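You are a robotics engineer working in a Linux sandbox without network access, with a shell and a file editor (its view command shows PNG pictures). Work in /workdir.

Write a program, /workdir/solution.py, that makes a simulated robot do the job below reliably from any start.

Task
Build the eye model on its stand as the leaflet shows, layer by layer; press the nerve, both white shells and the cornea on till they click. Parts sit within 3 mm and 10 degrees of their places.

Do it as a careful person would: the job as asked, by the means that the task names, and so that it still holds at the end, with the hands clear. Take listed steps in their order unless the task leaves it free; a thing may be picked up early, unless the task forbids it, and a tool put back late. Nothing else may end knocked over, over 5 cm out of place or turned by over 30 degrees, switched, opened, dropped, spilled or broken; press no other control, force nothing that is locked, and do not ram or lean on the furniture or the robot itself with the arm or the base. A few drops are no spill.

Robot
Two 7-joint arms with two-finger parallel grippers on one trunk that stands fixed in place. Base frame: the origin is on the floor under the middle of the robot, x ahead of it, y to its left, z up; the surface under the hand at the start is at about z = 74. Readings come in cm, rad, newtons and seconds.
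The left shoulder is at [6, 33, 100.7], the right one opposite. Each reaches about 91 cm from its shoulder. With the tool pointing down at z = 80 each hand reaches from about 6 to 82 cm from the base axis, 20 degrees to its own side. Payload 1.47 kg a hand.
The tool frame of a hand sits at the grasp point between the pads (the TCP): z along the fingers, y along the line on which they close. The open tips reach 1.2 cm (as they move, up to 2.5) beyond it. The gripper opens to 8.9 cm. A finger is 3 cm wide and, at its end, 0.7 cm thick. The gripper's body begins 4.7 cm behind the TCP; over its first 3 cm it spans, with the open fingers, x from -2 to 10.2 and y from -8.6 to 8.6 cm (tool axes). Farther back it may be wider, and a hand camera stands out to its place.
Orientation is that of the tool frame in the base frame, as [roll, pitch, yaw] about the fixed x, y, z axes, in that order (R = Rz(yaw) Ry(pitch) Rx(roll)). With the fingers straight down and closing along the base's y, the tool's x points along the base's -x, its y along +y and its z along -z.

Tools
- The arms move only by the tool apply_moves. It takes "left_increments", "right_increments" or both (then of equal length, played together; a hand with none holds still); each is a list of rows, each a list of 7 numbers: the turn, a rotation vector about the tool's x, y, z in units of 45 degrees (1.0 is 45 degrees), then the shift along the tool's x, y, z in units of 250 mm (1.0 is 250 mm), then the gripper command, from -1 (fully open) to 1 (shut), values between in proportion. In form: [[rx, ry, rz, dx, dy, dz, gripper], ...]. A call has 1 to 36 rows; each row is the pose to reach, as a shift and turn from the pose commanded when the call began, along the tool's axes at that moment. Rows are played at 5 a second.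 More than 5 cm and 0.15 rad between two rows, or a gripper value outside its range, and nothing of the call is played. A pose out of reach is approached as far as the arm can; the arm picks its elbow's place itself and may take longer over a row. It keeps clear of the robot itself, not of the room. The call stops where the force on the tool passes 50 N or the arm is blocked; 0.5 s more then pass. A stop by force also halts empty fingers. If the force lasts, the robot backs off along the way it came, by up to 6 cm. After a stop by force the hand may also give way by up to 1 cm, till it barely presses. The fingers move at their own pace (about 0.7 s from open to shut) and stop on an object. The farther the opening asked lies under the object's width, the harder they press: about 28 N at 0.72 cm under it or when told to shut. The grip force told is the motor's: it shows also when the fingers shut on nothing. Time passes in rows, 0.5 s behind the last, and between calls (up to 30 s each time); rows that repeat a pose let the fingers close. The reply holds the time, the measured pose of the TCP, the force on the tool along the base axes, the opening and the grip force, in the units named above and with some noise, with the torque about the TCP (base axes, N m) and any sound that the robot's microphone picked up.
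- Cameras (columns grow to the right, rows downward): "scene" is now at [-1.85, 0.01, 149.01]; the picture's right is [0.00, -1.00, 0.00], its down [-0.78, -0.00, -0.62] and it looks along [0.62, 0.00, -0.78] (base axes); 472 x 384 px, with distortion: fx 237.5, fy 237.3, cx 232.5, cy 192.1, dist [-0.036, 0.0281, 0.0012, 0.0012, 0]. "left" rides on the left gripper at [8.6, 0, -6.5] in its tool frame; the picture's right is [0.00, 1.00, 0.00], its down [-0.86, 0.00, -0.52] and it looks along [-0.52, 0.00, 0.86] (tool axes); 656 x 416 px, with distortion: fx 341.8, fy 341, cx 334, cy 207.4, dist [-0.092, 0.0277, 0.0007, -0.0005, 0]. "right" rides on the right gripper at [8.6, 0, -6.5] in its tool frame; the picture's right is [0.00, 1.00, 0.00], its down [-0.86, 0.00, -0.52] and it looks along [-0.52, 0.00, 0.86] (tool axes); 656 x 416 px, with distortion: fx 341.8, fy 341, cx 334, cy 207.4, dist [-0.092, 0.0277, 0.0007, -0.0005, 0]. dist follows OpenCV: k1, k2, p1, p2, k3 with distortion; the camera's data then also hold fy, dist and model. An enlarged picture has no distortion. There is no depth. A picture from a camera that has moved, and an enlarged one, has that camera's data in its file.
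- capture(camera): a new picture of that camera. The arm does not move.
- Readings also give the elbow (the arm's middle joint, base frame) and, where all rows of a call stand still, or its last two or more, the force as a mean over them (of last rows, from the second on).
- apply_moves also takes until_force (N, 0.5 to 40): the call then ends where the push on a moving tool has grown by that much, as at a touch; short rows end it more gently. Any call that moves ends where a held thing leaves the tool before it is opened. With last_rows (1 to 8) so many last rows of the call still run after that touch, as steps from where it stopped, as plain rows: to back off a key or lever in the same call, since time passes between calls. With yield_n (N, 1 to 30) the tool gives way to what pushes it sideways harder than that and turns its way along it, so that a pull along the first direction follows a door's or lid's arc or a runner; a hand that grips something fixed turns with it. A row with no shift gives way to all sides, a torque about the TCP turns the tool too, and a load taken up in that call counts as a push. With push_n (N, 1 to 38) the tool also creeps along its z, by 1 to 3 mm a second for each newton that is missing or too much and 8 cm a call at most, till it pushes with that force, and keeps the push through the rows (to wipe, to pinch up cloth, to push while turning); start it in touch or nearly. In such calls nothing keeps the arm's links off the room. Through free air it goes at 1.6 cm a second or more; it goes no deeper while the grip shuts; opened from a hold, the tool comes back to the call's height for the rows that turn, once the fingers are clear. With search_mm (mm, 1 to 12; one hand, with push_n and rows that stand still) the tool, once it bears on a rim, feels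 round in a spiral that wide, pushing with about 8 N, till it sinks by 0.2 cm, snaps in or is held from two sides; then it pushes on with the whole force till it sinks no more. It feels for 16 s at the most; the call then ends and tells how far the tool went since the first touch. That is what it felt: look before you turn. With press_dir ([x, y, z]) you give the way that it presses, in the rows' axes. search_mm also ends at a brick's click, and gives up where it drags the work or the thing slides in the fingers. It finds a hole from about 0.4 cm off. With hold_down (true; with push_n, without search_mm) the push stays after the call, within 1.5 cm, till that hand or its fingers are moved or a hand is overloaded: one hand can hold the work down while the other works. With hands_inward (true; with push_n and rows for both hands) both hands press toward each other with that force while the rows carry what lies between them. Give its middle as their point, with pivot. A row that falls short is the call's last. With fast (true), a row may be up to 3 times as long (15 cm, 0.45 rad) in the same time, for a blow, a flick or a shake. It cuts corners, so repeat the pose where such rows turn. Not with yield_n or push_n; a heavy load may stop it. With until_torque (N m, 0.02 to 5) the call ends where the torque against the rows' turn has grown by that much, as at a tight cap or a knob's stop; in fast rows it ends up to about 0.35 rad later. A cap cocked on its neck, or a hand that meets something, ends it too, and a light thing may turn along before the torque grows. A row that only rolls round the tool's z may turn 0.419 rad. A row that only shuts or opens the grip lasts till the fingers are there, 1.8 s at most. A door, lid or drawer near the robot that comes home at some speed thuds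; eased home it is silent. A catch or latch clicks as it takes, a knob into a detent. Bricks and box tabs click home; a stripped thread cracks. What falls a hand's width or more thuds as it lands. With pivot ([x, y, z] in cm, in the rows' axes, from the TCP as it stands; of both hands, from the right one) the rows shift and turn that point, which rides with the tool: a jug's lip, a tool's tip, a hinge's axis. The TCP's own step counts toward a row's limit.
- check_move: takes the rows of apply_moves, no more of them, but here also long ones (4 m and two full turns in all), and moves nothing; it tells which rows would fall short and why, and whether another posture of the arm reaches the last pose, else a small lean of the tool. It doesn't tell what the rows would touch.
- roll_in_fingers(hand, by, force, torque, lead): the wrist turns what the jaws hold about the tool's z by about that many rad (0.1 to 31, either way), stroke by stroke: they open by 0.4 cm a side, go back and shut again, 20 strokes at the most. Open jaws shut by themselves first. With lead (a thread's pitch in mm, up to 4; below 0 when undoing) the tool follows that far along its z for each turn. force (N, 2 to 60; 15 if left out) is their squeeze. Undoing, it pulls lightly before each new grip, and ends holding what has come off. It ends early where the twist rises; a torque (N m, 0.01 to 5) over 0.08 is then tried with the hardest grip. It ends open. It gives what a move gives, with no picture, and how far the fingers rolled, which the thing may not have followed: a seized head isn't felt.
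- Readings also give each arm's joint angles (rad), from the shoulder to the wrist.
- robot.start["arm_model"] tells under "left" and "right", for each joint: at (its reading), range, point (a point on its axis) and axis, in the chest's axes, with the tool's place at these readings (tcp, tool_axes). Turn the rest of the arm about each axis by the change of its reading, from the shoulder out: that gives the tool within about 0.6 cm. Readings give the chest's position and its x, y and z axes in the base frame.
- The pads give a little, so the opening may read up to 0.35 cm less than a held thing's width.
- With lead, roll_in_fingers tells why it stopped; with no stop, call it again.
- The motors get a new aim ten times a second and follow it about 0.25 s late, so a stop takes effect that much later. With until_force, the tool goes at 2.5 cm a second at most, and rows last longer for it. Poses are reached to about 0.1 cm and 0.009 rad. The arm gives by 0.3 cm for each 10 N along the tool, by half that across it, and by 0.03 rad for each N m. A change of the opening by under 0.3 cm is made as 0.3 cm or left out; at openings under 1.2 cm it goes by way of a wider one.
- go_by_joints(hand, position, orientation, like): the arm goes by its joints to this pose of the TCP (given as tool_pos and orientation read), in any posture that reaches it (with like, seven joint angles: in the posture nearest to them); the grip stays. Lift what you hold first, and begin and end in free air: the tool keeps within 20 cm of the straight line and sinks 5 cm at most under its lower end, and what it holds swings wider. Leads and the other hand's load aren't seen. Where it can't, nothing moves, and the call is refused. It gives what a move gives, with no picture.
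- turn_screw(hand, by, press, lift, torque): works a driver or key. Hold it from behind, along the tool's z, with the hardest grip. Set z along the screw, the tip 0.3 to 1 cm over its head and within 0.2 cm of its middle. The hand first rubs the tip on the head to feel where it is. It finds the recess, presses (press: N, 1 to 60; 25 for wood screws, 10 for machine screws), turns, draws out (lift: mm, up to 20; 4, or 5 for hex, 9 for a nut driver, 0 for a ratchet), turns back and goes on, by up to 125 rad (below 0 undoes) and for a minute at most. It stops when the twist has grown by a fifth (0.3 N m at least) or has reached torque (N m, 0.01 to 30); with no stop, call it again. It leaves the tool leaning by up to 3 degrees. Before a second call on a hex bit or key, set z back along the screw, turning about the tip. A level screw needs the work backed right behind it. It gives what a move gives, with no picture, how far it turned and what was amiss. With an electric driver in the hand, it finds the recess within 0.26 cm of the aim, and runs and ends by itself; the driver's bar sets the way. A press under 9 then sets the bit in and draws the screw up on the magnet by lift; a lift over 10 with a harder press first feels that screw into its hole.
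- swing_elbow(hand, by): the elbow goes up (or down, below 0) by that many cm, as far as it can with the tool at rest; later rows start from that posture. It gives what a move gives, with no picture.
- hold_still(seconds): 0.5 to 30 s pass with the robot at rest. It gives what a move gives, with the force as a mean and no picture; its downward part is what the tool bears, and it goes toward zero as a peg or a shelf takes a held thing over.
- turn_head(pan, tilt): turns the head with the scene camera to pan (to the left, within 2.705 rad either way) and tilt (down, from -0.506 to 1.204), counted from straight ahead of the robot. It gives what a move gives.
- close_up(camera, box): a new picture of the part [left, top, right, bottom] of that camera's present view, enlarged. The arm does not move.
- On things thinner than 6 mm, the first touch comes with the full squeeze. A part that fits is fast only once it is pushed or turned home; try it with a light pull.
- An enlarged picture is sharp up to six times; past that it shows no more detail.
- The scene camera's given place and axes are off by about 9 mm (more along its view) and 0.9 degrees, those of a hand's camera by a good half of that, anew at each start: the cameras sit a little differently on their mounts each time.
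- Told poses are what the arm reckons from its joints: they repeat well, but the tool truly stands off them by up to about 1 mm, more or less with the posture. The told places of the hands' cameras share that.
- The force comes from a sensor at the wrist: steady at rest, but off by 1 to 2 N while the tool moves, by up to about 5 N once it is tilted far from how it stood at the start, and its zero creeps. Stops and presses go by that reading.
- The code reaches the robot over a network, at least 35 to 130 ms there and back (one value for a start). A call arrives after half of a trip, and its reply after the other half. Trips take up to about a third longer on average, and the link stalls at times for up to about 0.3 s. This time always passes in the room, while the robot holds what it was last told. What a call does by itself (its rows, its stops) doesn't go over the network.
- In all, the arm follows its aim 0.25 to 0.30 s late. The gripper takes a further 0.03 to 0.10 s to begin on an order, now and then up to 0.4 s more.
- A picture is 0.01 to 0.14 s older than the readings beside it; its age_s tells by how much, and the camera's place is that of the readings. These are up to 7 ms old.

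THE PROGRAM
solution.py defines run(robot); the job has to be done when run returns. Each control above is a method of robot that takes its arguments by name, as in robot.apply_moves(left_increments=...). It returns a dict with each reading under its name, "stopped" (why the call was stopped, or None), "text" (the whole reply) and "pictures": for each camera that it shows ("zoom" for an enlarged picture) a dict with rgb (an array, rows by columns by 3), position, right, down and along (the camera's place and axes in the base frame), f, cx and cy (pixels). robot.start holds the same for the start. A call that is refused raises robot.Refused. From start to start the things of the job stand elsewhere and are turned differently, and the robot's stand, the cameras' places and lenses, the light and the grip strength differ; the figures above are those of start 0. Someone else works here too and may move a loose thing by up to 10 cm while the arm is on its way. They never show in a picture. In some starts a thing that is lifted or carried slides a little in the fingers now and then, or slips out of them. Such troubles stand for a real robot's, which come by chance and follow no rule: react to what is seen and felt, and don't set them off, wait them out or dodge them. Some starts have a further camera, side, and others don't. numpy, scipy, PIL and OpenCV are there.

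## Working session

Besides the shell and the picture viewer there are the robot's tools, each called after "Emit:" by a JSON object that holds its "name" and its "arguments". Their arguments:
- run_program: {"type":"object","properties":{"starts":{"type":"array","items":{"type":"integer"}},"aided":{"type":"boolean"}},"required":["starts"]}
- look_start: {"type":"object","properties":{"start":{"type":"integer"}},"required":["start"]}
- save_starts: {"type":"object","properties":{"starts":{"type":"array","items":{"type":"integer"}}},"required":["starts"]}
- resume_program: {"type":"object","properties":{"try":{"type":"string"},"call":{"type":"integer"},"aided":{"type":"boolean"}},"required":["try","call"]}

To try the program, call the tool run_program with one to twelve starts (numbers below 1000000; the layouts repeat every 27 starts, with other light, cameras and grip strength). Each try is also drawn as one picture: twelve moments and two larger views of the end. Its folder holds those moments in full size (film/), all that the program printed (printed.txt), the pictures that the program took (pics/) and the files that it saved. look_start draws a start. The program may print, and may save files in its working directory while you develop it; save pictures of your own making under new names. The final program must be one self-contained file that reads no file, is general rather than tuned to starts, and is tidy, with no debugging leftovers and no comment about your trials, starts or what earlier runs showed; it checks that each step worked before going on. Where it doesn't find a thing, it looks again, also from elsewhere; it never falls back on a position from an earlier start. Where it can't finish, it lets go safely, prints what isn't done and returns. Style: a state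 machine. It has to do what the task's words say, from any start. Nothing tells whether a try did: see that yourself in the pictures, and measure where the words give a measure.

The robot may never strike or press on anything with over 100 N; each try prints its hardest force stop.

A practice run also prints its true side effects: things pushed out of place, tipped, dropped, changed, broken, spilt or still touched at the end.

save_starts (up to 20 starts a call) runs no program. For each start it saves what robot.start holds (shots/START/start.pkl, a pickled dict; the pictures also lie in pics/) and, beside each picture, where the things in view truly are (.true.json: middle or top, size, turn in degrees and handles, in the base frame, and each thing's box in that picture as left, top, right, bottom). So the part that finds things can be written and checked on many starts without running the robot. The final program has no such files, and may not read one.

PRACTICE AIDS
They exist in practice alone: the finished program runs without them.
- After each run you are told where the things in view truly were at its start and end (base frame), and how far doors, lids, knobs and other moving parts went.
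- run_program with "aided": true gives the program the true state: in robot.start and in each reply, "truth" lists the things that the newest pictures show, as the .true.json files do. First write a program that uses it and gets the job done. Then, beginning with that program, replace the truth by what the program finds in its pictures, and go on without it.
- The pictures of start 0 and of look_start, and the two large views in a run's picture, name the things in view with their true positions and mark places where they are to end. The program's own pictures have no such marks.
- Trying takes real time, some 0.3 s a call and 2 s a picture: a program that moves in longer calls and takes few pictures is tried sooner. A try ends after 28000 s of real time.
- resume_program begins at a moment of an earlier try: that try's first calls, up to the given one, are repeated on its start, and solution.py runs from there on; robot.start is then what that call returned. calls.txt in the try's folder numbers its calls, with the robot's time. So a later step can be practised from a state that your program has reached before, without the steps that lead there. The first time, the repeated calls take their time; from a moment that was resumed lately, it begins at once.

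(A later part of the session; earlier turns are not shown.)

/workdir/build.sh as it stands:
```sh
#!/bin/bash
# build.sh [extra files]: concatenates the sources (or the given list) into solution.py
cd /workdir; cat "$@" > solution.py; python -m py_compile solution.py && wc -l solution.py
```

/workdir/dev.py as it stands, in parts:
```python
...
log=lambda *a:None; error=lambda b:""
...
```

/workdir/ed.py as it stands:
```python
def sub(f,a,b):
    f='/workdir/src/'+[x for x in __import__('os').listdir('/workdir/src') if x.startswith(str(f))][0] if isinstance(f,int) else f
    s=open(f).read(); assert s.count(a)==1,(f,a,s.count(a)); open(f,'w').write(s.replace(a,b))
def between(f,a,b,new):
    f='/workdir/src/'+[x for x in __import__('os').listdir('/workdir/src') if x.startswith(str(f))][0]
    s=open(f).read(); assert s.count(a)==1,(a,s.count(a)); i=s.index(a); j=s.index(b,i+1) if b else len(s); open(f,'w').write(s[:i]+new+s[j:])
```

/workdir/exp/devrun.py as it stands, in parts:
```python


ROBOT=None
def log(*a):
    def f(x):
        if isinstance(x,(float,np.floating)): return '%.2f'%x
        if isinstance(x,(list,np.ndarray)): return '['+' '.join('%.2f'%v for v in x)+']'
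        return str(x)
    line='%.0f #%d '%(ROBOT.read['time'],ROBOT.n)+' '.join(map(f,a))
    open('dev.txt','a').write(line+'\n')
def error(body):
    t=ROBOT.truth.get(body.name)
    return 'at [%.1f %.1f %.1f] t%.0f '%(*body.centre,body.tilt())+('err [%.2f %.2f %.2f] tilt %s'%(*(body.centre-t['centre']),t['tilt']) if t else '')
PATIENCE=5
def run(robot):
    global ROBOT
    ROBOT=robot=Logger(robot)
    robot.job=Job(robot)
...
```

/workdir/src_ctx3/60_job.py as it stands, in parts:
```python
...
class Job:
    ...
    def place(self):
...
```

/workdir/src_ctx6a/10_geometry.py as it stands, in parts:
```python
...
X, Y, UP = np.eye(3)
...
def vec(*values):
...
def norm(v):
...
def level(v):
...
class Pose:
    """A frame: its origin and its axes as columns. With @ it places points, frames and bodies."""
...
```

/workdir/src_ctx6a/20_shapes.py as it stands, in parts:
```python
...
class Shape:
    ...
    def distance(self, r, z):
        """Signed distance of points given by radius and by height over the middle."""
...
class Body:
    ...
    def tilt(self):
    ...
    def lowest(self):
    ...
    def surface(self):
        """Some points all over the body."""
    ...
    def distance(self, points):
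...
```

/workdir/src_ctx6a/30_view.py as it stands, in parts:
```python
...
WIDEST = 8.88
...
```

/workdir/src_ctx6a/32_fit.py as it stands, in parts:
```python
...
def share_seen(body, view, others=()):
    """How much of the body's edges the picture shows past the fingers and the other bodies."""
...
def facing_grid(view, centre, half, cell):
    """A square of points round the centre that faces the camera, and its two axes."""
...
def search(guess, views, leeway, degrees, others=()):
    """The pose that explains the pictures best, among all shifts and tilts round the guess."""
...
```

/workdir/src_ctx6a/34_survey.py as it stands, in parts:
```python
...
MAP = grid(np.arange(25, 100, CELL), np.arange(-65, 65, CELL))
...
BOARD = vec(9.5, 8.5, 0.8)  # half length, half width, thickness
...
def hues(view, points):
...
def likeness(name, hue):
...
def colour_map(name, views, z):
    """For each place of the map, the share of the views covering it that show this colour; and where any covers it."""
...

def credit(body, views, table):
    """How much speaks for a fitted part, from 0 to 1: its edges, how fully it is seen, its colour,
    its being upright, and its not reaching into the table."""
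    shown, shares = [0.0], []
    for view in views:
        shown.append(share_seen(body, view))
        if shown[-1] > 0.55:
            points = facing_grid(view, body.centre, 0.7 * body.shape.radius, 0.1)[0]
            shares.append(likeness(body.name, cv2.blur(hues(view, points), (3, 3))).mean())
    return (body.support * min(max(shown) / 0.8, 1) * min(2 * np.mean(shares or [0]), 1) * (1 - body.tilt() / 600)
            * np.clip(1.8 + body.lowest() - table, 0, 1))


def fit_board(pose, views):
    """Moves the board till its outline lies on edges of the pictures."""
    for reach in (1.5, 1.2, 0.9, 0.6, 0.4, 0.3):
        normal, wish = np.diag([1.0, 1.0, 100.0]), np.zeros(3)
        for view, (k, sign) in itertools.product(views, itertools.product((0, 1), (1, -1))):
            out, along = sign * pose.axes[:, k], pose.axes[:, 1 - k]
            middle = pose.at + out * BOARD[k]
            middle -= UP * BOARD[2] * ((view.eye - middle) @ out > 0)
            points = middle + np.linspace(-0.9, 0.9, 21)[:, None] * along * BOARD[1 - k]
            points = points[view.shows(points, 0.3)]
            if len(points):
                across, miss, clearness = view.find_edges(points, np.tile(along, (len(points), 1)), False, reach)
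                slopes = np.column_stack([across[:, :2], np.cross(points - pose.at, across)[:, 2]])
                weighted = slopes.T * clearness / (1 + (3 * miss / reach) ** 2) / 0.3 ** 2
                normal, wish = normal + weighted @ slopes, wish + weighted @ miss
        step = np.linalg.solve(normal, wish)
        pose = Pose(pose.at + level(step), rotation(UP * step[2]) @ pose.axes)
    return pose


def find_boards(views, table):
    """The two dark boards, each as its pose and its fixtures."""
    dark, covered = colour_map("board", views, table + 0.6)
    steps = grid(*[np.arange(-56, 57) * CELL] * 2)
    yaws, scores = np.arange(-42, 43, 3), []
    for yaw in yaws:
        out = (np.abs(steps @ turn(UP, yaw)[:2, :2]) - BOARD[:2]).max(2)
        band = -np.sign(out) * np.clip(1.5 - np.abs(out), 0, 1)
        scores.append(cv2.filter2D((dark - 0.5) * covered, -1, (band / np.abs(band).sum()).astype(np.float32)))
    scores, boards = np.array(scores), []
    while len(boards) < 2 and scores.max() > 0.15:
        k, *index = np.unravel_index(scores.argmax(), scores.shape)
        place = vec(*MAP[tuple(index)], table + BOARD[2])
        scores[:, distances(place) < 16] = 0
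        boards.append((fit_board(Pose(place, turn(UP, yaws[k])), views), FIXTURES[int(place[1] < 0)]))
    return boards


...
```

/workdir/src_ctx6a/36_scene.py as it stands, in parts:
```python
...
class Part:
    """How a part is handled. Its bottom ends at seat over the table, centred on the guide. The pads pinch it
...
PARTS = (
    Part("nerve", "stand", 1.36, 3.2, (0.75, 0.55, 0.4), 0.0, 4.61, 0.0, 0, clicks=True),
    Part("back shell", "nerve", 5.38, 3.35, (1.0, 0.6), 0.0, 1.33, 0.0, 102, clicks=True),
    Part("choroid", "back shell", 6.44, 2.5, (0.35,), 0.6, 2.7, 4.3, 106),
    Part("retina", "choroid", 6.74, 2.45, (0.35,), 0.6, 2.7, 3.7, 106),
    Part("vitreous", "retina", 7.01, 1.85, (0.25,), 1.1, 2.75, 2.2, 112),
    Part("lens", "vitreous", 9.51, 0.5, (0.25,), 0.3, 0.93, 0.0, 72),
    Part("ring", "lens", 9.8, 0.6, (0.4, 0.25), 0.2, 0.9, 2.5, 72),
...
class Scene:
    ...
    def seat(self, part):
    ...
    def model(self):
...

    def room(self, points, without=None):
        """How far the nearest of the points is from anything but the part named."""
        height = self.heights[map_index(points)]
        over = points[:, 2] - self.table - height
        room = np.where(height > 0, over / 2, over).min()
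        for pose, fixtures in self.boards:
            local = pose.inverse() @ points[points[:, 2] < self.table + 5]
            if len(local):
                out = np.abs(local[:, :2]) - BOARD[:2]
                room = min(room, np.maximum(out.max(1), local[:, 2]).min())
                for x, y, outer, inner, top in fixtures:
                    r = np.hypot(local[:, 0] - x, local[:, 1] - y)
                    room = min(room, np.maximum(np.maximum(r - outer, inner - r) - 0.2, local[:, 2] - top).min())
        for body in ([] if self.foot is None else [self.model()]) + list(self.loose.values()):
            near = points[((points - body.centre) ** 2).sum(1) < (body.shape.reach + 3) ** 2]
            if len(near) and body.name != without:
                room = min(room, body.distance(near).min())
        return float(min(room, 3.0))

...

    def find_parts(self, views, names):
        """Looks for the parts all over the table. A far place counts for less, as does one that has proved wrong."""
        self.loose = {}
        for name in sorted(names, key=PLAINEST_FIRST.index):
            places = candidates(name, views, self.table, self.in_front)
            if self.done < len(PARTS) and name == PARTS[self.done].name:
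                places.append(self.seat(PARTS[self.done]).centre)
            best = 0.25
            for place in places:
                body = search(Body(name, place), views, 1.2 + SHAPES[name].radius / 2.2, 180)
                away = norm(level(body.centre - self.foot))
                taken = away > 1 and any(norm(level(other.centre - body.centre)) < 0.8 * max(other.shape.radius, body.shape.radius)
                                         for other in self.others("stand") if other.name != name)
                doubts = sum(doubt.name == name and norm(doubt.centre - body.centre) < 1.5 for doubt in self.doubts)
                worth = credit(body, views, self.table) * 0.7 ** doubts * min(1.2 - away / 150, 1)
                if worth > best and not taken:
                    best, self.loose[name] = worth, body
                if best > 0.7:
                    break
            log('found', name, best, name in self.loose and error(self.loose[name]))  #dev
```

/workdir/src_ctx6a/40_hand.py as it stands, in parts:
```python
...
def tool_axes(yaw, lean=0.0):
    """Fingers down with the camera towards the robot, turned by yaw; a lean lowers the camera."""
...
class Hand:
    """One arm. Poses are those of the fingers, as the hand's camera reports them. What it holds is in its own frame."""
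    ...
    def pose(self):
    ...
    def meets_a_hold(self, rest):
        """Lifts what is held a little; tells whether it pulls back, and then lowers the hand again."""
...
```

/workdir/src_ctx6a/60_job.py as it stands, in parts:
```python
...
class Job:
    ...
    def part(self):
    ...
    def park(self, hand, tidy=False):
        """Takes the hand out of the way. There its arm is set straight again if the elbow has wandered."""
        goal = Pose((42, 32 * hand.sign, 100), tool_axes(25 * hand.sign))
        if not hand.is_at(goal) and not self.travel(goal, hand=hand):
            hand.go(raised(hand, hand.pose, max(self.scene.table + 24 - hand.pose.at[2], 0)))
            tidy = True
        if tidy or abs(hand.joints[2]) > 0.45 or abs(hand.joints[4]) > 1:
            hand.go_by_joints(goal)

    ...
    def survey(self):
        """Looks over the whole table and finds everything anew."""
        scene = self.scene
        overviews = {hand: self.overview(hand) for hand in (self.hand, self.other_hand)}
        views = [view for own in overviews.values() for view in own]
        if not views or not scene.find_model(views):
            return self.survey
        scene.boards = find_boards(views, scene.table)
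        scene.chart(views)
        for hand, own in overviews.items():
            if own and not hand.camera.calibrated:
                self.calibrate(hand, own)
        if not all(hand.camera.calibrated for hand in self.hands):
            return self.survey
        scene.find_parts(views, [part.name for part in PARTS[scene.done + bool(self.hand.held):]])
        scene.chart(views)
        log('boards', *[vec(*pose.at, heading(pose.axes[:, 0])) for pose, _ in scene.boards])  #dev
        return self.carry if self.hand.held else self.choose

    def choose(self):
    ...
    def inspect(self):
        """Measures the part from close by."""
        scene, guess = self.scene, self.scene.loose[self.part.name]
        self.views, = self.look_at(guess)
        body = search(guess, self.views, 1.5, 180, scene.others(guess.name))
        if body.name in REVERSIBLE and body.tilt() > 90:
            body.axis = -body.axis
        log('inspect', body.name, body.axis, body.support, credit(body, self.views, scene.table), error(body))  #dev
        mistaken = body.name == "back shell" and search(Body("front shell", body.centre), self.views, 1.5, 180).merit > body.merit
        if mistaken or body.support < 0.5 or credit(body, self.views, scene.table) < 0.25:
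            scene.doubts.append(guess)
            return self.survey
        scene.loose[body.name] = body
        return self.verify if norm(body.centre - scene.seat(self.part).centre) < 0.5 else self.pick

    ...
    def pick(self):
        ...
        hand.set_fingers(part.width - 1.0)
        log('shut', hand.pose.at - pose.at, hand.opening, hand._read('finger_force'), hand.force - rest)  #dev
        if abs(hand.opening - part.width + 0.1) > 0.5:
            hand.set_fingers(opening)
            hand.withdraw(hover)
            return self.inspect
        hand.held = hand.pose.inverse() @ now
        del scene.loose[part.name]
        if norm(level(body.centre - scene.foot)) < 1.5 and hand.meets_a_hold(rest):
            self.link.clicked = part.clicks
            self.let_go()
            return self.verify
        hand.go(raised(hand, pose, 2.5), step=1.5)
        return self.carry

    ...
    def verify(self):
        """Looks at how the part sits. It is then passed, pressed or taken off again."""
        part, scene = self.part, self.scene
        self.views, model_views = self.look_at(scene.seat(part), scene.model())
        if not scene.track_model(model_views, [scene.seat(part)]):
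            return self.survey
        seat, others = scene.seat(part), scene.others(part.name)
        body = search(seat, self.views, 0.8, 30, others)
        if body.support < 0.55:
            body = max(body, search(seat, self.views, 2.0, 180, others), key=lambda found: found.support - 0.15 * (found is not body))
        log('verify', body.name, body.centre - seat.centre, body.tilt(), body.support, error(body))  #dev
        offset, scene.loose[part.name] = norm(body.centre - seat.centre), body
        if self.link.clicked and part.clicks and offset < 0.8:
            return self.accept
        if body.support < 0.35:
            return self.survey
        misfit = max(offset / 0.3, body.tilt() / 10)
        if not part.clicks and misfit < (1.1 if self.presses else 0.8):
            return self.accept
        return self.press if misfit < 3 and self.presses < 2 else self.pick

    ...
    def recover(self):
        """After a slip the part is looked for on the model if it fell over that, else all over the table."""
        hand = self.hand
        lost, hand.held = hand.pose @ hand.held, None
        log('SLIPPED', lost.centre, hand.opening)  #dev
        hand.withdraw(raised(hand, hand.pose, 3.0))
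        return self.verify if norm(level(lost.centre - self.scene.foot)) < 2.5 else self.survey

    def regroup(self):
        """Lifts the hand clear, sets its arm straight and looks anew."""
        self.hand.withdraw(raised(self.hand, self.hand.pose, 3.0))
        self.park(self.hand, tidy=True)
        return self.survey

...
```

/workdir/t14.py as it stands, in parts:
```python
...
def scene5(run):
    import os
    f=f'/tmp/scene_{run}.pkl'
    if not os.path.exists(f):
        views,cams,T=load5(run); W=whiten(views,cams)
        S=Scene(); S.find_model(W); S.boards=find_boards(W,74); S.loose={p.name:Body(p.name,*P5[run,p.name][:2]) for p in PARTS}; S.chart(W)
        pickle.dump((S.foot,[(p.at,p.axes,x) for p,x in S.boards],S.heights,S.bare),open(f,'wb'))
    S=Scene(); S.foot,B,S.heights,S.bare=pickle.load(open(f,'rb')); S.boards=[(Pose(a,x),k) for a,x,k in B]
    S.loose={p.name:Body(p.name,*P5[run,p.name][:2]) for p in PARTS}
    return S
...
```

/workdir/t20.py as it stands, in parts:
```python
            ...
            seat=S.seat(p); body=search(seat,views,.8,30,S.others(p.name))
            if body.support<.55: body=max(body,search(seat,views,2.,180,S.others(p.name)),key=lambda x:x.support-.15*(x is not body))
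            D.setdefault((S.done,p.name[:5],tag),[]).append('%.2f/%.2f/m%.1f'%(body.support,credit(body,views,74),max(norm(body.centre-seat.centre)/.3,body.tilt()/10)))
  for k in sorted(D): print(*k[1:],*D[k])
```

```bash
cd /workdir && python - <<'EOF'
from ed import *
import re
s=open('src/34_survey.py').read()
a=s.index('def credit(body, views, table):'); b=s.index('def fit_board(')
open('src/34_survey.py','w').write(s[:a]+s[b:])
sub(34,'''def find_boards(views, table):
    """The two dark boards, each as its pose and its fixtures."""
    dark, covered = colour_map("board", views, table + 0.6)''','''def find_boards(views, foot):
    """The dark boards on either side of the stand's foot, each as its pose and its fixtures."""
    dark, covered = colour_map("board", views, foot[2] + 0.6)''')
sub(34,"place = vec(*MAP[tuple(index)], table + BOARD[2])","place = vec(*MAP[tuple(index)], foot[2] + BOARD[2])")
sub(34,"FIXTURES[int(place[1] < 0)]","FIXTURES[int(place[1] < foot[1])]")
sub(60,"scene.boards = find_boards(views, scene.table)","scene.boards = find_boards(views, level(scene.foot) + UP * scene.table)")
sub(36,'''    def find_parts(self''','''    def credit(self, body, views):
        """How much speaks for a fitted part, from 0 to 1: its edges, how fully it is seen, its colour,
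        its being upright, and its not reaching into the table or the model."""
        shown, shares = [0.0], []
        for view in views:
            shown.append(share_seen(body, view))
            if shown[-1] > 0.55:
                points = facing_grid(view, body.centre, 0.7 * body.shape.radius, 0.1)[0]
                shares.append(likeness(body.name, cv2.blur(hues(view, points), (3, 3))).mean())
        outside = np.clip(1.8 + body.lowest() - self.table, 0, 1) * (self.model().distance(body.surface()) > -0.45).mean()
        return body.support * min(max(shown) / 0.8, 1) * min(2 * np.mean(shares or [0]), 1) * (1 - body.tilt() / 600) * outside

    def find_parts(self''')
sub(36,"worth = credit(body, views, self.table)","worth = self.credit(body, views)")
sub(60,"log('inspect', body.name, body.axis, body.support, credit(body, self.views, scene.table), error(body))","log('inspect', body.name, body.axis, body.support, scene.credit(body, self.views), error(body))")
sub(60,"credit(body, self.views, scene.table) < 0.25","scene.credit(body, self.views) < 0.25")
sub(36,'Part("retina", "choroid"','Part("retina", "back shell"')
sub(36,'Part("vitreous", "retina"','Part("vitreous", "back shell"')
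sub(36,'Part("lens", "vitreous"','Part("lens", "back shell"')
sub(60,"goal = Pose((42, 32 * hand.sign, 100), tool_axes(25 * hand.sign))","goal = Pose((38, 45 * hand.sign, 100), tool_axes(50 * hand.sign))")
sub(60,'''        return self.carry if self.hand.held else self.choose
''','''        return self.carry if self.hand.held else self.review

    def review(self):
        """After trouble, a part that lies loose on top of the model has to pass again."""
        scene = self.scene
        body = scene.loose.get(self.part.name)
        if body is None or scene.is_on_model(body) or PARTS[scene.done - 1].clicks:
            return self.choose
        scene.done -= 1
        return self.verify
''')
sub(36,'''    def room(self''','''    def is_on_model(self, body):
        return norm(level(body.centre - self.foot)) < 2.5

    def room(self''')
sub(60,"if norm(level(body.centre - scene.foot)) < 1.5 and hand.meets_a_hold(rest):","if scene.is_on_model(body) and hand.meets_a_hold(rest):")
sub(60,"return self.verify if norm(level(lost.centre - self.scene.foot)) < 2.5 else self.survey","return self.verify if self.scene.is_on_model(lost) else self.survey")
sub(60,'''        if body.support < 0.55:
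            body = max(body, search(seat, self.views, 2.0, 180, others), key=lambda found: found.support - 0.15 * (found is not body))
        log('verify', body.name, body.centre - seat.centre, body.tilt(), body.support, error(body))  #dev''','''        if scene.credit(body, self.views) < 0.55:
            askew = search(seat, self.views, 2.0, 180, others)
            body = askew if scene.credit(askew, self.views) > scene.credit(body, self.views) + 0.12 else body
        log('verify', body.name, body.centre - seat.centre, body.tilt(), body.support, scene.credit(body, self.views), error(body))  #dev''')
sub(60,'''        if body.support < 0.35:
            return self.survey
        misfit''','''        if scene.credit(body, self.views) < 0.3:
            return self.survey
        misfit''')
sub(60,'''        """Lifts the hand clear, sets its arm straight and looks anew."""
''','''        """Lifts the hand clear, sets its arm straight and looks anew."""
        self.turns[self.scene.done, self.hand] += 2
''')
EOF
sed -i 's/find_boards(W,74)/find_boards(W,S.foot)/' t14.py t18.py; grep -n "credit\|find_boards" t18.py src/*.py | cut -c1-140
```

```text
t18.py:10:    t0=time.time(); S=Scene(); ok=S.find_model(W); S.boards=find_boards(W,S.foot); S.chart(W)
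src/34_survey.py:131:def find_boards(views, foot):
src/36_scene.py:114:    def credit(self, body, views):
src/36_scene.py:140:                worth = self.credit(body, views) * 0.7 ** doubts * min(1.2 - away / 150, 1)
src/60_job.py:177:        scene.boards = find_boards(views, level(scene.foot) + UP * scene.table)
src/60_job.py:224:        log('inspect', body.name, body.axis, body.support, scene.credit(body, self.views), error(body))  #dev
src/60_job.py:226:        if mistaken or body.support < 0.5 or scene.credit(body, self.views) < 0.25:
src/60_job.py:347:        if scene.credit(body, self.views) < 0.55:
src/60_job.py:349:            body = askew if scene.credit(askew, self.views) > scene.credit(body, self.views) + 0.12 else body
src/60_job.py:350:        log('verify', body.name, body.centre - seat.centre, body.tilt(), body.support, scene.credit(body, self.views), err
src/60_job.py:354:        if scene.credit(body, self.views) < 0.3:
```

```bash
cd /workdir && python - <<'EOF'
from ed import *
sub(34,'''def find_boards(views, foot):
    """The dark boards on either side of the stand's foot, each as its pose and its fixtures."""
    dark, covered = colour_map("board", views, foot[2] + 0.6)''','''def find_boards(views, table, foot):
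    """The dark boards on either side of the stand's foot, each as its pose and its fixtures."""
    dark, covered = colour_map("board", views, table + 0.6)''')
sub(34,"foot[2] + BOARD[2])","table + BOARD[2])")
sub(60,"find_boards(views, level(scene.foot) + UP * scene.table)","find_boards(views, scene.table, scene.foot)")
EOF
sed -i 's/find_boards(W,S.foot)/find_boards(W,74,S.foot)/' t14.py t18.py
sed -i 's/credit(body,views,74)/S.credit(body,views)/; s/if body.support<.55: body=max(body,search(seat,views,2.,180,S.others(p.name)),key=lambda x:x.support-.15\*(x is not body))/if S.credit(body,views)<.55: body=max(body,search(seat,views,2.,180,S.others(p.name)),key=lambda x:S.credit(x,views)-.12*(x is not body))/' t20.py
cat > exp/drops.py <<'EOF'
# dev only: opens the fingers now and then while carrying, to practise the recovery
_play0=Hand._play; DROP={}
def _play(s,poses,openings=None,**o):
    d=ROBOT.job.scene.done
    if s.held and not openings and 'push_n' not in o:
        if d not in DROP:
            g=np.random.default_rng(int(abs(s.start['left_tool_pos'][0]*1000+s.start['right_tool_pos'][1]*77))+d*131+SEED); DROP[d]=g.uniform(1,30) if g.random()<RATE else 1e9
        at=s.pose.at
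        for j,p in enumerate(poses):
            DROP[d]-=norm(p.at-at); at=p.at
            if DROP[d]<0:
                DROP[d]=1e9; held,s.held=s.held,None; ps=(poses+[poses[-1]]*2)[:j+2]; w=min(s.opening+1.6,WIDEST)
                _play0(s,ps,[s.asked]*j+[w]*(len(ps)-j)); _play0(s,[s.pose]*3); s.held=held
                log('DROPPED',held.name,(p@held).centre); raise Slipped
    return _play0(s,poses,openings,**o)
Hand._play=_play
SEED,RATE=1,0.45
EOF
python t20.py 0 > /tmp/o0 & python t20.py 1 > /tmp/o1; wait; paste /tmp/o0 <(cut -d' ' -f3- /tmp/o1) | sed -E 's#[0-9.]+/([0-9.]+/m)#\1#g'
```

```text
nerve there 0.74/m0.3 0.81/m0.1 0.82/m0.2 0.78/m0.2	0.74/m0.4 0.73/m0.3 0.76/m0.4 0.78/m0.1
back  absent 0.22/m6.1 0.16/m6.6 0.14/m0.1 0.12/m3.4	absent 0.14/m4.1 0.11/m4.3 0.10/m3.4 0.14/m5.8
back  there 0.81/m0.5 0.87/m0.2 0.85/m0.4 0.91/m0.3	there 0.81/m0.4 0.84/m0.5 0.82/m0.4 0.79/m0.5
choro absent 0.00/m0.6 0.00/m0.5 0.00/m0.3 0.00/m0.6	0.00/m0.3 0.00/m0.4 0.00/m0.5 0.00/m3.0
choro there 0.71/m0.7 0.90/m0.5 0.90/m0.4 0.83/m0.6	0.86/m0.5 0.86/m0.5 0.87/m0.5 0.91/m0.2
retin absent 0.00/m0.8 0.00/m1.2 0.00/m0.7 0.00/m1.3	0.00/m0.8 0.00/m0.7 0.00/m1.4 0.00/m1.5
retin there 0.92/m0.3 0.94/m0.2 0.74/m0.4 0.92/m0.3	0.93/m0.4 0.91/m0.1 0.92/m0.3 0.77/m0.2
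vitre absent 0.00/m3.8 0.00/m3.9 0.00/m3.7 0.00/m4.3	0.00/m2.8 0.00/m5.2 0.00/m3.6 0.00/m4.5
vitre there 0.84/m0.5 0.78/m0.4 0.78/m0.4 0.80/m0.4	0.81/m0.5 0.87/m0.4 0.80/m0.1 0.81/m0.2
lens absent 0.16/m4.9 0.15/m4.8 0.33/m4.3 0.18/m4.5	0.07/m4.5 0.18/m4.5 0.03/m4.9 0.15/m4.0
lens there 0.95/m0.4 0.94/m0.4 0.87/m0.2 0.93/m0.3	0.94/m0.3 0.88/m0.7 0.94/m0.3 0.90/m0.4
ring absent 0.00/m1.5 0.00/m1.9 0.00/m1.2 0.00/m1.5	0.00/m1.7 0.00/m2.9 0.00/m1.5 0.00/m0.8
ring there 0.83/m0.5 0.83/m0.3 0.83/m0.4 0.83/m1.0 0.83/m0.9	0.77/m0.1 0.77/m0.8 0.77/m0.9 0.73/m0.6 0.80/m0.4
iris absent 0.00/m0.6 0.00/m0.6 0.00/m1.0 0.00/m0.4 0.00/m0.3	0.00/m0.4 0.00/m1.4 0.00/m2.9 0.00/m1.5 0.00/m0.5
iris there 0.83/m0.6 0.80/m0.4 0.81/m0.4 0.83/m0.8	0.80/m0.7 0.81/m1.4 0.79/m1.0 0.81/m1.1 0.81/m1.1 0.82/m0.9
front absent 0.12/m1.6 0.18/m1.3 0.17/m1.4 0.16/m0.9	0.16/m1.2 0.18/m1.4 0.18/m1.2 0.15/m0.8 0.15/m0.1 0.13/m1.7
front there 0.91/m0.2 0.84/m0.3 0.81/m0.3 0.88/m0.2	0.86/m0.3 0.80/m0.1 0.85/m0.4 0.79/m0.4
corne absent 0.06/m1.6 0.06/m2.3 0.14/m2.3 0.03/m2.4	0.05/m2.1 0.25/m2.9 0.02/m2.3 0.14/m3.3
corne there 0.76/m0.3 0.76/m0.3 0.52/m0.3 0.81/m0.2	0.79/m0.1 0.62/m0.3 0.80/m0.2 0.56/m0.6
```

```bash
cd /workdir && python - <<'EOF'
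from ed import *
sub(36,"(self.model().distance(body.surface()) > -0.45).mean()","(self.model().distance(body.surface()) > -0.45).mean() ** 3")
EOF
./build.sh src/*.py exp/logger.py exp/devrun.py exp/drops.py; rm -rf src_ctx6b; cp -r src src_ctx6b
```

```text
1868 solution.py
```

Emit:
{"name": "run_program", "arguments": {"starts": [54,57,58,59,60,61,65,67], "aided": true}}

```text
start 54: the program ran to its end; ended at 519 s after 371 calls; force stops 0; side effects: none; picture: runs/013_start54/film.png
truly, at the start (base frame, cm): model stand middle [50.6, -2.8, 75.2], turned -33.0 degrees; choroid cup middle [64.6, 14.9, 76.4], turned 61.0 degrees; retina cup middle [67.7, -14.4, 75.6], turned 78.0 degrees; vitreous body middle [50.7, -22.5, 76.2], turned -14.0 degrees; model lens middle [50.5, -17.2, 76.0], turned -90.0 degrees; ciliary ring middle [49.4, 21.5, 75.2], turned -62.0 degrees; iris disc middle [57.2, 13.9, 75.8], turned -98.0 degrees; optic nerve middle [59.1, 24.8, 75.6], turned -126.0 degrees; back sclera shell middle [66.4, 24.8, 76.5], turned -161.0 degrees; front sclera shell middle [66.0, -29.2, 75.8], turned 106.0 degrees; cornea middle [51.3, -29.7, 75.5], turned 165.0 degrees; right model board middle [56.7, -21.7, 74.8], turned -90.0 degrees; left model board middle [58.8, 18.2, 74.9], turned -98.0 degrees; orange t-shirt middle [55.2, 43.7, 76.8], its own corners (two of the hem, then the upper outer ends) [[48.9, 45.5, 74.2], [51.7, 36.8, 74.2], [54.8, 34.1, 74.1], [50.8, 51.9, 74.1]], the middle of its top edge [65.1, 41.6, 74.2], 20% lying open; eye model leaflet middle [82.0, -6.3, 87.3], turned -93.0 degrees
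truly, at the end (base frame, cm): model stand middle [50.6, -2.8, 75.2], turned -33.0 degrees; choroid cup middle [54.8, 5.2, 75.4], turned -162.0 degrees; retina cup middle [67.7, -14.4, 75.6], turned 78.0 degrees; vitreous body middle [50.7, -22.5, 76.2], turned -14.0 degrees; ciliary ring middle [49.4, 21.5, 75.2], turned -62.0 degrees; iris disc middle [57.1, 13.3, 75.7], turned -82.0 degrees; back sclera shell middle [50.6, -2.8, 81.1], turned 170.0 degrees; front sclera shell middle [66.0, -29.2, 75.8], turned 106.0 degrees; cornea middle [51.3, -29.7, 75.5], turned 165.0 degrees; orange t-shirt middle [55.2, 43.7, 76.8], its own corners (two of the hem, then the upper outer ends) [[48.9, 45.5, 74.2], [51.7, 36.8, 74.2], [54.8, 34.1, 74.1], [50.8, 51.9, 74.1]], the middle of its top edge [65.1, 41.6, 74.2], 20% lying open; right model board middle [56.7, -21.7, 74.8], turned -90.0 degrees; left model board middle [58.8, 18.2, 74.9], turned -98.0 degrees
Not done: the choroid isn't in place; the retina isn't in place; the vitreous isn't in place; the lens isn't in place; the ring isn't in place; the iris isn't in place; the front shell isn't in place; the cornea isn't in place.

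start 57: the program ran to its end; ended at 1039 s after 858 calls; force stops 0; side effects: none; picture: runs/013_start57/film.png
truly, at the start (base frame, cm): model stand middle [60.4, -2.2, 75.2], turned 73.0 degrees; choroid cup middle [75.3, 16.2, 76.2], turned 103.0 degrees; retina cup middle [63.3, -28.8, 76.2], turned 29.0 degrees; vitreous body middle [67.3, -17.1, 76.2], turned -90.0 degrees; model lens middle [61.6, -17.1, 76.0], turned -90.0 degrees; ciliary ring middle [68.0, 21.5, 75.3], turned 67.0 degrees; iris disc middle [66.3, 13.2, 75.8], turned -93.0 degrees; optic nerve middle [59.2, 16.5, 75.6], turned 25.0 degrees; back sclera shell middle [76.6, 25.3, 76.5], turned 72.0 degrees; front sclera shell middle [72.0, -28.9, 76.1], turned -170.0 degrees; cornea middle [65.2, -22.1, 75.5], turned -101.0 degrees; orange t-shirt middle [65.2, 43.7, 76.8], its own corners (two of the hem, then the upper outer ends) [[58.9, 45.5, 74.2], [61.7, 36.8, 74.2], [64.8, 34.1, 74.1], [60.8, 52.0, 74.1]], the middle of its top edge [75.1, 41.6, 74.2], 20% lying open; right model board middle [67.8, -21.6, 74.8], turned -90.0 degrees
truly, at the end (base frame, cm): model stand middle [60.4, -2.2, 75.2], turned 73.0 degrees; choroid cup middle [60.4, -2.2, 81.8], turned 98.0 degrees; retina cup middle [60.4, -2.2, 82.1], turned 55.0 degrees; vitreous body middle [60.4, -2.2, 82.4], turned -82.0 degrees; model lens middle [60.4, -2.2, 84.0], turned -79.0 degrees; ciliary ring middle [60.4, -2.2, 84.2], turned 56.0 degrees; iris disc middle [60.4, -2.2, 84.7], turned -30.0 degrees; optic nerve middle [60.4, -2.2, 77.7], turned 144.0 degrees; back sclera shell middle [60.4, -2.2, 81.1], turned -49.0 degrees; front sclera shell middle [60.4, -2.2, 84.1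], turned 112.0 degrees; cornea middle [60.4, -2.2, 85.8], turned -90.0 degrees; orange t-shirt middle [65.2, 43.7, 76.8], its own corners (two of the hem, then the upper outer ends) [[58.9, 45.5, 74.2], [61.7, 36.8, 74.2], [64.8, 34.1, 74.1], [60.8, 52.0, 74.1]], the middle of its top edge [75.1, 41.6, 74.2], 20% lying open
The eye model is built.

start 58: the program ran to its end; ended at 673 s after 584 calls; force stops 0; side effects: none; picture: runs/013_start58/film.png
truly, at the start (base frame, cm): model stand middle [55.1, -8.5, 75.2], turned -91.0 degrees; choroid cup middle [55.8, 4.4, 76.2], turned 19.0 degrees; retina cup middle [67.2, -21.8, 76.2], turned -90.0 degrees; vitreous body middle [60.5, -19.3, 76.3], turned 62.0 degrees; model lens middle [55.5, -21.9, 76.0], turned -90.0 degrees; ciliary ring middle [63.7, 17.9, 75.3], turned 66.0 degrees; iris disc middle [62.9, 6.3, 75.8], turned -97.0 degrees; optic nerve middle [58.6, 11.2, 75.6], turned 47.0 degrees; back sclera shell middle [69.7, 2.8, 76.5], turned -51.0 degrees; front sclera shell middle [69.1, -35.1, 75.9], turned -148.0 degrees; cornea middle [54.7, -32.2, 75.7], turned -166.0 degrees; left model board middle [64.4, 10.6, 74.9], turned -97.0 degrees; right model board middle [61.7, -26.4, 74.8], turned -90.0 degrees; orange t-shirt middle [60.2, 38.7, 76.8], its own corners (two of the hem, then the upper outer ends) [[53.9, 40.5, 74.2], [56.8, 31.8, 74.2], [59.8, 29.1, 74.1], [55.8, 46.9, 74.1]], the middle of its top edge [70.2, 36.6, 74.2], 20% lying open
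truly, at the end (base frame, cm): model stand middle [55.1, -8.5, 75.2], turned -91.0 degrees; choroid cup middle [55.2, -8.4, 81.8], turned 15.0 degrees; retina cup middle [55.2, -8.5, 82.1], turned -54.0 degrees; vitreous body middle [55.2, -8.5, 82.4], turned 50.0 degrees; model lens middle [55.3, -8.4, 84.0], turned -80.0 degrees; ciliary ring middle [55.2, -8.4, 84.2], turned 36.0 degrees; iris disc middle [55.3, -8.4, 84.7], turned -110.0 degrees; optic nerve middle [55.1, -8.5, 77.7], turned -116.0 degrees; back sclera shell middle [55.1, -8.5, 81.1], turned -66.0 degrees; front sclera shell middle [55.1, -8.5, 84.1], turned -94.0 degrees; cornea middle [55.1, -8.5, 85.8], turned -141.0 degrees; orange t-shirt middle [60.2, 38.7, 76.8], its own corners (two of the hem, then the upper outer ends) [[53.9, 40.5, 74.2], [56.8, 31.8, 74.2], [59.8, 29.1, 74.1], [55.8, 46.9, 74.1]], the middle of its top edge [70.2, 36.6, 74.2], 20% lying open; right model board middle [61.7, -26.4, 74.8], turned -90.0 degrees
The eye model is built.

start 59: the program ran to its end; ended at 405 s after 283 calls; force stops 0; side effects: none; picture: runs/013_start59/film.png
truly, at the start (base frame, cm): model stand middle [47.9, 7.0, 75.2], turned 177.0 degrees; choroid cup middle [66.3, 16.9, 75.8], turned -11.0 degrees; retina cup middle [65.1, -11.0, 76.2], turned 46.0 degrees; vitreous body middle [54.6, -2.8, 76.2], turned 15.0 degrees; model lens middle [49.8, -6.3, 76.0], turned -89.0 degrees; ciliary ring middle [53.5, 27.9, 75.3], turned 144.0 degrees; iris disc middle [55.7, 21.8, 75.8], turned -90.0 degrees; optic nerve middle [61.6, 21.7, 75.6], turned -110.0 degrees; back sclera shell middle [65.6, 30.2, 76.5], turned -142.0 degrees; front sclera shell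 middle [48.9, -13.7, 76.3], turned 78.0 degrees; cornea middle [48.3, -2.7, 75.5], turned -164.0 degrees; left model board middle [56.7, 26.3, 74.9], turned -90.0 degrees; right model board middle [56.1, -10.6, 74.8], turned -89.0 degrees; orange t-shirt middle [55.2, 53.7, 76.8], its own corners (two of the hem, then the upper outer ends) [[48.9, 55.5, 74.2], [51.8, 46.8, 74.2], [54.8, 44.1, 74.1], [50.8, 61.9, 74.1]], the middle of its top edge [65.2, 51.6, 74.2], 20% lying open
truly, at the end (base frame, cm): model stand middle [47.9, 7.0, 75.2], turned 177.0 degrees; choroid cup middle [66.4, 16.9, 75.7], turned -10.0 degrees; retina cup middle [65.1, -11.0, 76.2], turned 46.0 degrees; vitreous body middle [54.6, -2.8, 76.2], turned 15.0 degrees; ciliary ring middle [53.5, 27.9, 75.3], turned 144.0 degrees; iris disc middle [55.7, 21.8, 75.8], turned -90.0 degrees; back sclera shell middle [56.0, 16.2, 76.2], turned 105.0 degrees; front sclera shell middle [48.9, -13.7, 76.3], turned 78.0 degrees; orange t-shirt middle [55.2, 53.7, 76.8], its own corners (two of the hem, then the upper outer ends) [[48.9, 55.5, 74.2], [51.8, 46.8, 74.2], [54.8, 44.1, 74.1], [50.8, 61.9, 74.1]], the middle of its top edge [65.2, 51.6, 74.2], 20% lying open; left model board middle [56.7, 26.3, 74.9], turned -90.0 degrees
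Not done: the back shell isn't in place; the choroid isn't in place; the retina isn't in place; the vitreous isn't in place; the lens isn't in place; the ring isn't in place; the iris isn't in place; the front shell isn't in place; the cornea isn't in place.

start 60: the program ran to its end; ended at 673 s after 511 calls; force stops 0; side effects: none; picture: runs/013_start60/film.png
truly, at the start (base frame, cm): model stand middle [61.1, -9.2, 75.2], turned -17.0 degrees; choroid cup middle [71.0, 6.9, 76.2], turned -98.0 degrees; retina cup middle [68.1, -24.7, 76.2], turned -102.0 degrees; vitreous body middle [62.2, -23.5, 76.2], turned -102.0 degrees; model lens middle [56.6, -22.3, 76.0], turned -102.0 degrees; ciliary ring middle [54.0, 16.9, 75.1], turned 153.0 degrees; iris disc middle [61.9, 8.6, 75.8], turned -98.0 degrees; optic nerve middle [65.5, 0.5, 74.8], turned 89.0 degrees; back sclera shell middle [51.5, 9.3, 75.8], turned 67.0 degrees; front sclera shell middle [64.2, -33.2, 76.1], turned -147.0 degrees; cornea middle [53.8, -27.8, 75.5], turned -96.0 degrees; right model board middle [61.8, -28.0, 74.8], turned -102.0 degrees; orange t-shirt middle [60.2, 38.7, 76.8], its own corners (two of the hem, then the upper outer ends) [[53.9, 40.5, 74.2], [56.8, 31.8, 74.2], [59.8, 29.1, 74.1], [55.8, 46.9, 74.1]], the middle of its top edge [70.2, 36.6, 74.2], 20% lying open
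truly, at the end (base frame, cm): model stand middle [61.1, -9.2, 75.2], turned -17.0 degrees; choroid cup middle [61.1, -9.2, 81.8], turned -103.0 degrees; retina cup middle [61.1, -9.2, 82.1], turned -92.0 degrees; vitreous body middle [67.3, -19.8, 76.0], turned -23.0 degrees; model lens middle [56.6, -22.3, 76.0], turned -102.0 degrees; ciliary ring middle [54.0, 16.9, 75.1], turned 153.0 degrees; iris disc middle [61.9, 8.6, 75.8], turned -98.0 degrees; optic nerve middle [61.1, -9.2, 77.7], turned -122.0 degrees; back sclera shell middle [61.1, -9.2, 81.1], turned 128.0 degrees; front sclera shell middle [64.2, -33.2, 76.1], turned -147.0 degrees; cornea middle [53.8, -27.8, 75.5], turned -96.0 degrees; orange t-shirt middle [60.2, 38.7, 76.8], its own corners (two of the hem, then the upper outer ends) [[53.9, 40.5, 74.2], [56.8, 31.8, 74.2], [59.8, 29.1, 74.1], [55.8, 46.9, 74.1]], the middle of its top edge [70.2, 36.6, 74.2], 20% lying open; right model board middle [61.8, -28.0, 74.8], turned -102.0 degrees
Not done: the vitreous isn't in place; the lens isn't in place; the ring isn't in place; the iris isn't in place; the front shell isn't in place; the cornea isn't in place.

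start 61: the program ran to its end; ended at 1013 s after 801 calls; force stops 0; side effects: none; picture: runs/013_start61/film.png
truly, at the start (base frame, cm): model stand middle [66.7, -6.9, 75.2], turned -108.0 degrees; choroid cup middle [71.7, 6.8, 76.2], turned -90.0 degrees; retina cup middle [75.2, -21.8, 76.2], turned 134.0 degrees; vitreous body middle [67.0, -26.2, 76.2], turned 11.0 degrees; model lens middle [60.5, -22.2, 76.0], turned -90.0 degrees; ciliary ring middle [56.7, 16.0, 75.1], turned -114.0 degrees; iris disc middle [65.7, 6.8, 75.8], turned -90.0 degrees; optic nerve middle [64.5, 18.5, 75.6], turned -59.0 degrees; back sclera shell middle [77.6, 18.9, 75.8], turned -98.0 degrees; front sclera shell middle [76.4, -33.4, 75.9], turned 84.0 degrees; cornea middle [57.3, -33.9, 75.5], turned -64.0 degrees; left model board middle [66.7, 11.3, 74.9], turned -90.0 degrees; orange t-shirt middle [65.2, 38.7, 76.8], its own corners (two of the hem, then the upper outer ends) [[58.9, 40.5, 74.2], [61.8, 31.8, 74.2], [64.8, 29.1, 74.1], [60.8, 47.0, 74.1]], the middle of its top edge [75.2, 36.6, 74.2], 20% lying open; right model board middle [66.7, -26.7, 74.8], turned -90.0 degrees
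truly, at the end (base frame, cm): model stand middle [66.7, -6.9, 75.2], turned -108.0 degrees; choroid cup middle [66.7, -6.9, 81.8], turned -79.0 degrees; retina cup middle [66.7, -6.9, 82.1], turned 94.0 degrees; vitreous body middle [66.7, -6.9, 82.4], turned 36.0 degrees; model lens middle [66.7, -6.8, 84.0], turned -25.0 degrees; ciliary ring middle [66.7, -6.7, 84.2], turned -177.0 degrees; iris disc middle [66.7, -6.7, 84.7], turned 2.0 degrees; optic nerve middle [66.7, -6.9, 77.7], turned -149.0 degrees; back sclera shell middle [66.7, -6.9, 81.1], turned 139.0 degrees; front sclera shell middle [66.7, -6.9, 84.1], turned 41.0 degrees; cornea middle [66.7, -6.9, 85.8], turned -38.0 degrees; orange t-shirt middle [65.2, 38.7, 76.8], its own corners (two of the hem, then the upper outer ends) [[58.9, 40.5, 74.2], [61.8, 31.8, 74.2], [64.8, 29.1, 74.1], [60.8, 47.0, 74.1]], the middle of its top edge [75.2, 36.6, 74.2], 20% lying open; right model board middle [66.7, -26.7, 74.8], turned -90.0 degrees
The eye model is built.

start 65: the program ran to its end; ended at 327 s after 203 calls; force stops 0; side effects: none; picture: runs/013_start65/film.png
truly, at the start (base frame, cm): model stand middle [56.2, 2.2, 75.2], turned -89.0 degrees; choroid cup middle [62.8, 13.0, 76.2], turned 26.0 degrees; retina cup middle [56.7, -18.9, 76.2], turned -87.0 degrees; vitreous body middle [55.3, -11.7, 76.2], turned -87.0 degrees; model lens middle [49.6, -12.0, 76.0], turned -87.0 degrees; ciliary ring middle [49.2, 27.0, 75.3], turned -176.0 degrees; iris disc middle [55.7, 17.2, 75.8], turned -95.0 degrees; optic nerve middle [63.4, 26.4, 75.6], turned 140.0 degrees; back sclera shell middle [56.6, 25.2, 76.5], turned 44.0 degrees; front sclera shell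 middle [65.3, -23.1, 75.9], turned -19.0 degrees; cornea middle [46.3, -22.8, 75.2], turned -126.0 degrees; right model board middle [56.1, -16.1, 74.8], turned -87.0 degrees; left model board middle [57.1, 21.6, 74.9], turned -95.0 degrees; eye model leaflet middle [83.1, 2.5, 87.3], turned -97.0 degrees
truly, at the end (base frame, cm): model stand middle [56.2, 2.2, 75.2], turned -89.0 degrees; choroid cup middle [62.8, 13.0, 76.2], turned 26.0 degrees; retina cup middle [56.7, -18.9, 76.2], turned -87.0 degrees; vitreous body middle [55.3, -11.7, 76.2], turned -87.0 degrees; model lens middle [49.6, -12.0, 76.0], turned -87.0 degrees; ciliary ring middle [49.2, 27.0, 75.3], turned -176.0 degrees; iris disc middle [57.6, 18.8, 75.0], turned 19.0 degrees; optic nerve middle [53.1, 21.0, 75.6], turned -136.0 degrees; back sclera shell middle [54.6, 24.3, 76.5], turned 55.0 degrees; front sclera shell middle [65.3, -23.1, 75.9], turned -19.0 degrees; cornea middle [46.3, -22.8, 75.2], turned -126.0 degrees; orange t-shirt middle [55.2, 48.7, 76.8], its own corners (two of the hem, then the upper outer ends) [[48.9, 50.5, 74.2], [51.7, 41.8, 74.2], [54.8, 39.1, 74.1], [50.8, 56.9, 74.1]], the middle of its top edge [65.1, 46.6, 74.2], 20% lying open; left model board middle [57.1, 21.6, 74.9], turned -95.0 degrees; right model board middle [56.1, -16.1, 74.8], turned -87.0 degrees
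Not done: the nerve isn't in place; the back shell isn't in place; the choroid isn't in place; the retina isn't in place; the vitreous isn't in place; the lens isn't in place; the ring isn't in place; the iris isn't in place; the front shell isn't in place; the cornea isn't in place.

start 67: the program ran to its end; ended at 624 s after 582 calls; force stops 0; side effects: none; picture: runs/013_start67/film.png
truly, at the start (base frame, cm): model stand middle [62.1, 2.9, 75.2], turned -75.0 degrees; choroid cup middle [76.9, 16.2, 76.2], turned 6.0 degrees; retina cup middle [75.5, -12.1, 76.2], turned -33.0 degrees; vitreous body middle [66.8, -13.0, 76.2], turned -74.0 degrees; model lens middle [61.3, -14.6, 76.0], turned -74.0 degrees; ciliary ring middle [66.9, 28.3, 75.3], turned 54.0 degrees; iris disc middle [67.2, 16.6, 75.8], turned -87.0 degrees; optic nerve middle [60.0, 29.9, 75.4], turned 104.0 degrees; back sclera shell middle [59.0, 17.8, 76.5], turned -154.0 degrees; front sclera shell middle [73.3, -24.4, 76.1], turned 104.0 degrees; cornea middle [69.4, -19.4, 75.5], turned -168.0 degrees; left model board middle [68.0, 21.2, 74.9], turned -87.0 degrees; orange t-shirt middle [65.2, 48.7, 76.8], its own corners (two of the hem, then the upper outer ends) [[58.9, 50.5, 74.2], [61.7, 41.8, 74.2], [64.8, 39.1, 74.1], [60.8, 57.0, 74.1]], the middle of its top edge [75.1, 46.6, 74.2], 20% lying open; right model board middle [68.5, -17.2, 74.8], turned -74.0 degrees
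truly, at the end (base frame, cm): model stand middle [62.1, 2.9, 75.2], turned -75.0 degrees; choroid cup middle [62.1, 2.9, 81.8], turned -15.0 degrees; retina cup middle [62.1, 2.9, 82.1], turned -37.0 degrees; vitreous body middle [62.1, 2.9, 82.4], turned -55.0 degrees; model lens middle [62.1, 2.9, 84.0], turned -55.0 degrees; ciliary ring middle [62.2, 2.9, 84.2], turned 42.0 degrees; iris disc middle [62.2, 2.9, 84.7], turned -95.0 degrees; optic nerve middle [62.1, 2.9, 77.7], turned -59.0 degrees; back sclera shell middle [62.1, 2.9, 81.1], turned -164.0 degrees; front sclera shell middle [62.1, 2.9, 84.1], turned 138.0 degrees; cornea middle [62.1, 2.9, 85.8], turned -146.0 degrees; orange t-shirt middle [65.2, 48.7, 76.8], its own corners (two of the hem, then the upper outer ends) [[58.9, 50.5, 74.2], [61.7, 41.8, 74.2], [64.8, 39.1, 74.1], [60.8, 57.0, 74.1]], the middle of its top edge [75.1, 46.6, 74.2], 20% lying open
The eye model is built.
```

```bash
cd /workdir
cat > flow.sh <<'EOF'
#!/bin/bash
for d in runs/$1_start*; do echo -n "${d#runs/}: "; grep -E ' > |DROPPED|SLIPPED' $d/dev.txt | awk '{if($3==">")printf "%s ",substr($4,1,3); else if($3=="DROPPED") printf "[%s] ",$4; else printf "!"}' | sed 's/cho ins pic car ali low ver acc/./g; s/cho ins pic car ali low pre ver acc/P/g; s/cho ins pic car rel/R/g; s/rec sur rev/S/g'; echo; done
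EOF
chmod +x flow.sh; ./flow.sh 013
```

```text
013_start54: beg sur rev R [nerve] rec !sur rev R P cho ins pic car [back] rec !sur rev P cho ins pic car [choroid] rec !sur rev cho sur rev cho sur rev cho sur rev cho sur rev 
013_start57: beg sur rev cho ins pic car [nerve] rec !sur rev R P cho ins pic car [back] rec !sur rev P . . cho ins pic [vitreous] rec !sur rev ver acc . . cho ins pic car [ring] rec !sur rev ver acc . cho sur rev ver acc cho ins pic car [iris] rec !sur rev ver acc cho ins sur rev ver acc cho ins pic ins pic ins pic car ali low ver acc cho ins pic car [front] rec !ver sur rev ver acc P P cho 
013_start58: beg sur rev cho ins pic car [nerve] rec !sur rev P P . cho ins pic car [retina] rec !ver sur rev ver acc . . . . cho ins pic car ali low ver pre ver acc P P cho 
013_start59: beg sur rev R P cho ins pic car [back] rec !ver sur rev cho ins sur rev cho ins sur rev cho ins sur rev cho ins reg sur rev 
013_start60: beg sur rev R cho ins pic [nerve] rec !sur rev R R P P . . cho ins pic car [vitreous] rec !sur rev ver acc cho ins sur rev ver acc cho ins sur rev ver acc cho ins sur rev cho sur rev ver acc 
013_start61: beg sur rev R P cho ins pic car [back] rec !sur rev P cho ins pic car [choroid] rec !sur rev . cho ins pic car [retina] rec !sur rev ver acc . cho ins pic car ali low ver pre ver acc cho ins pic car [lens] rec !sur rev ver acc . cho ins pic ins sur rev ver pre ver acc . cho ins pic car [iris] rec !sur rev ver acc . P P cho 
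013_start65: beg sur rev R [nerve] rec !sur rev cho ins pic rec !sur rev cho ins pic reg sur rev cho ins pic reg sur rev cho ins pic reg 
013_start67: beg sur rev R [nerve] rec !sur rev . P . . cho ins pic [vitreous] rec !sur rev ver acc . . cho ins pic ins sur rev ver acc . . P P cho 
```

```bash
cd /workdir && show(){ awk '/DROPPED/{f=1} f' runs/013_start$1/dev.txt | grep -E 'DROPPED|inspect [a-z]+.* \[|grasp|shut|put down|STUCK|still|held' | cut -c1-175; }; echo 65; show 65 | head -24; echo 59; show 59 | tail -22
```

```text
65
78 #57 DROPPED nerve [54.75 17.53 80.48]
116 #80 inspect nerve [0.69 -0.72 -0.01] 0.87 0.74 at [54.3 22.5 75.5] t91 err [-0.08 0.19 -0.09] tilt 90
122 #83 grasp 167.64 [-0.51 0.00 1.91] [0.98 0.00 0.17] [0.11 -0.12 -0.99] 143.25 3.00 [0.33 0.26 -0.13 2.25 0.27 0.51 -0.84]
122 #84 still [-0.04 -0.08 -0.08] 0.90
127 #87 shut [0.11 0.03 1.53] 1.08 18.40 [-1.30 -0.10 5.10]
189 #123 inspect nerve [0.69 -0.72 -0.01] 0.89 0.75 at [53.1 21.2 75.5] t91 err [-0.03 0.24 -0.09] tilt 90
189 #123 STUCK Stuck() None
253 #161 inspect nerve [0.69 -0.72 -0.00] 0.84 0.71 at [53.2 21.1 75.6] t90 err [0.09 0.13 0.00] tilt 90
253 #161 STUCK Stuck() None
316 #199 inspect nerve [0.69 -0.72 -0.00] 0.85 0.72 at [53.2 21.1 75.6] t90 err [0.14 0.08 -0.01] tilt 90
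316 #199 STUCK Stuck() None
59
166 #132 DROPPED back shell [47.93 6.92 84.55]
208 #163 inspect back shell [-0.00 0.80 0.61] 0.41 0.37 at [65.6 63.8 75.4] t53 err [9.57 47.59 -0.80] tilt 169
251 #185 inspect back shell [-0.00 0.79 0.62] 0.35 0.32 at [46.6 63.7 75.5] t52 err [-9.42 47.53 -0.67] tilt 169
329 #223 inspect back shell [0.48 -0.01 0.88] 0.26 0.25 at [88.3 -17.8 78.2] t29 err [32.33 -34.03 2.00] tilt 169
350 #251 STUCK Stuck() None
```

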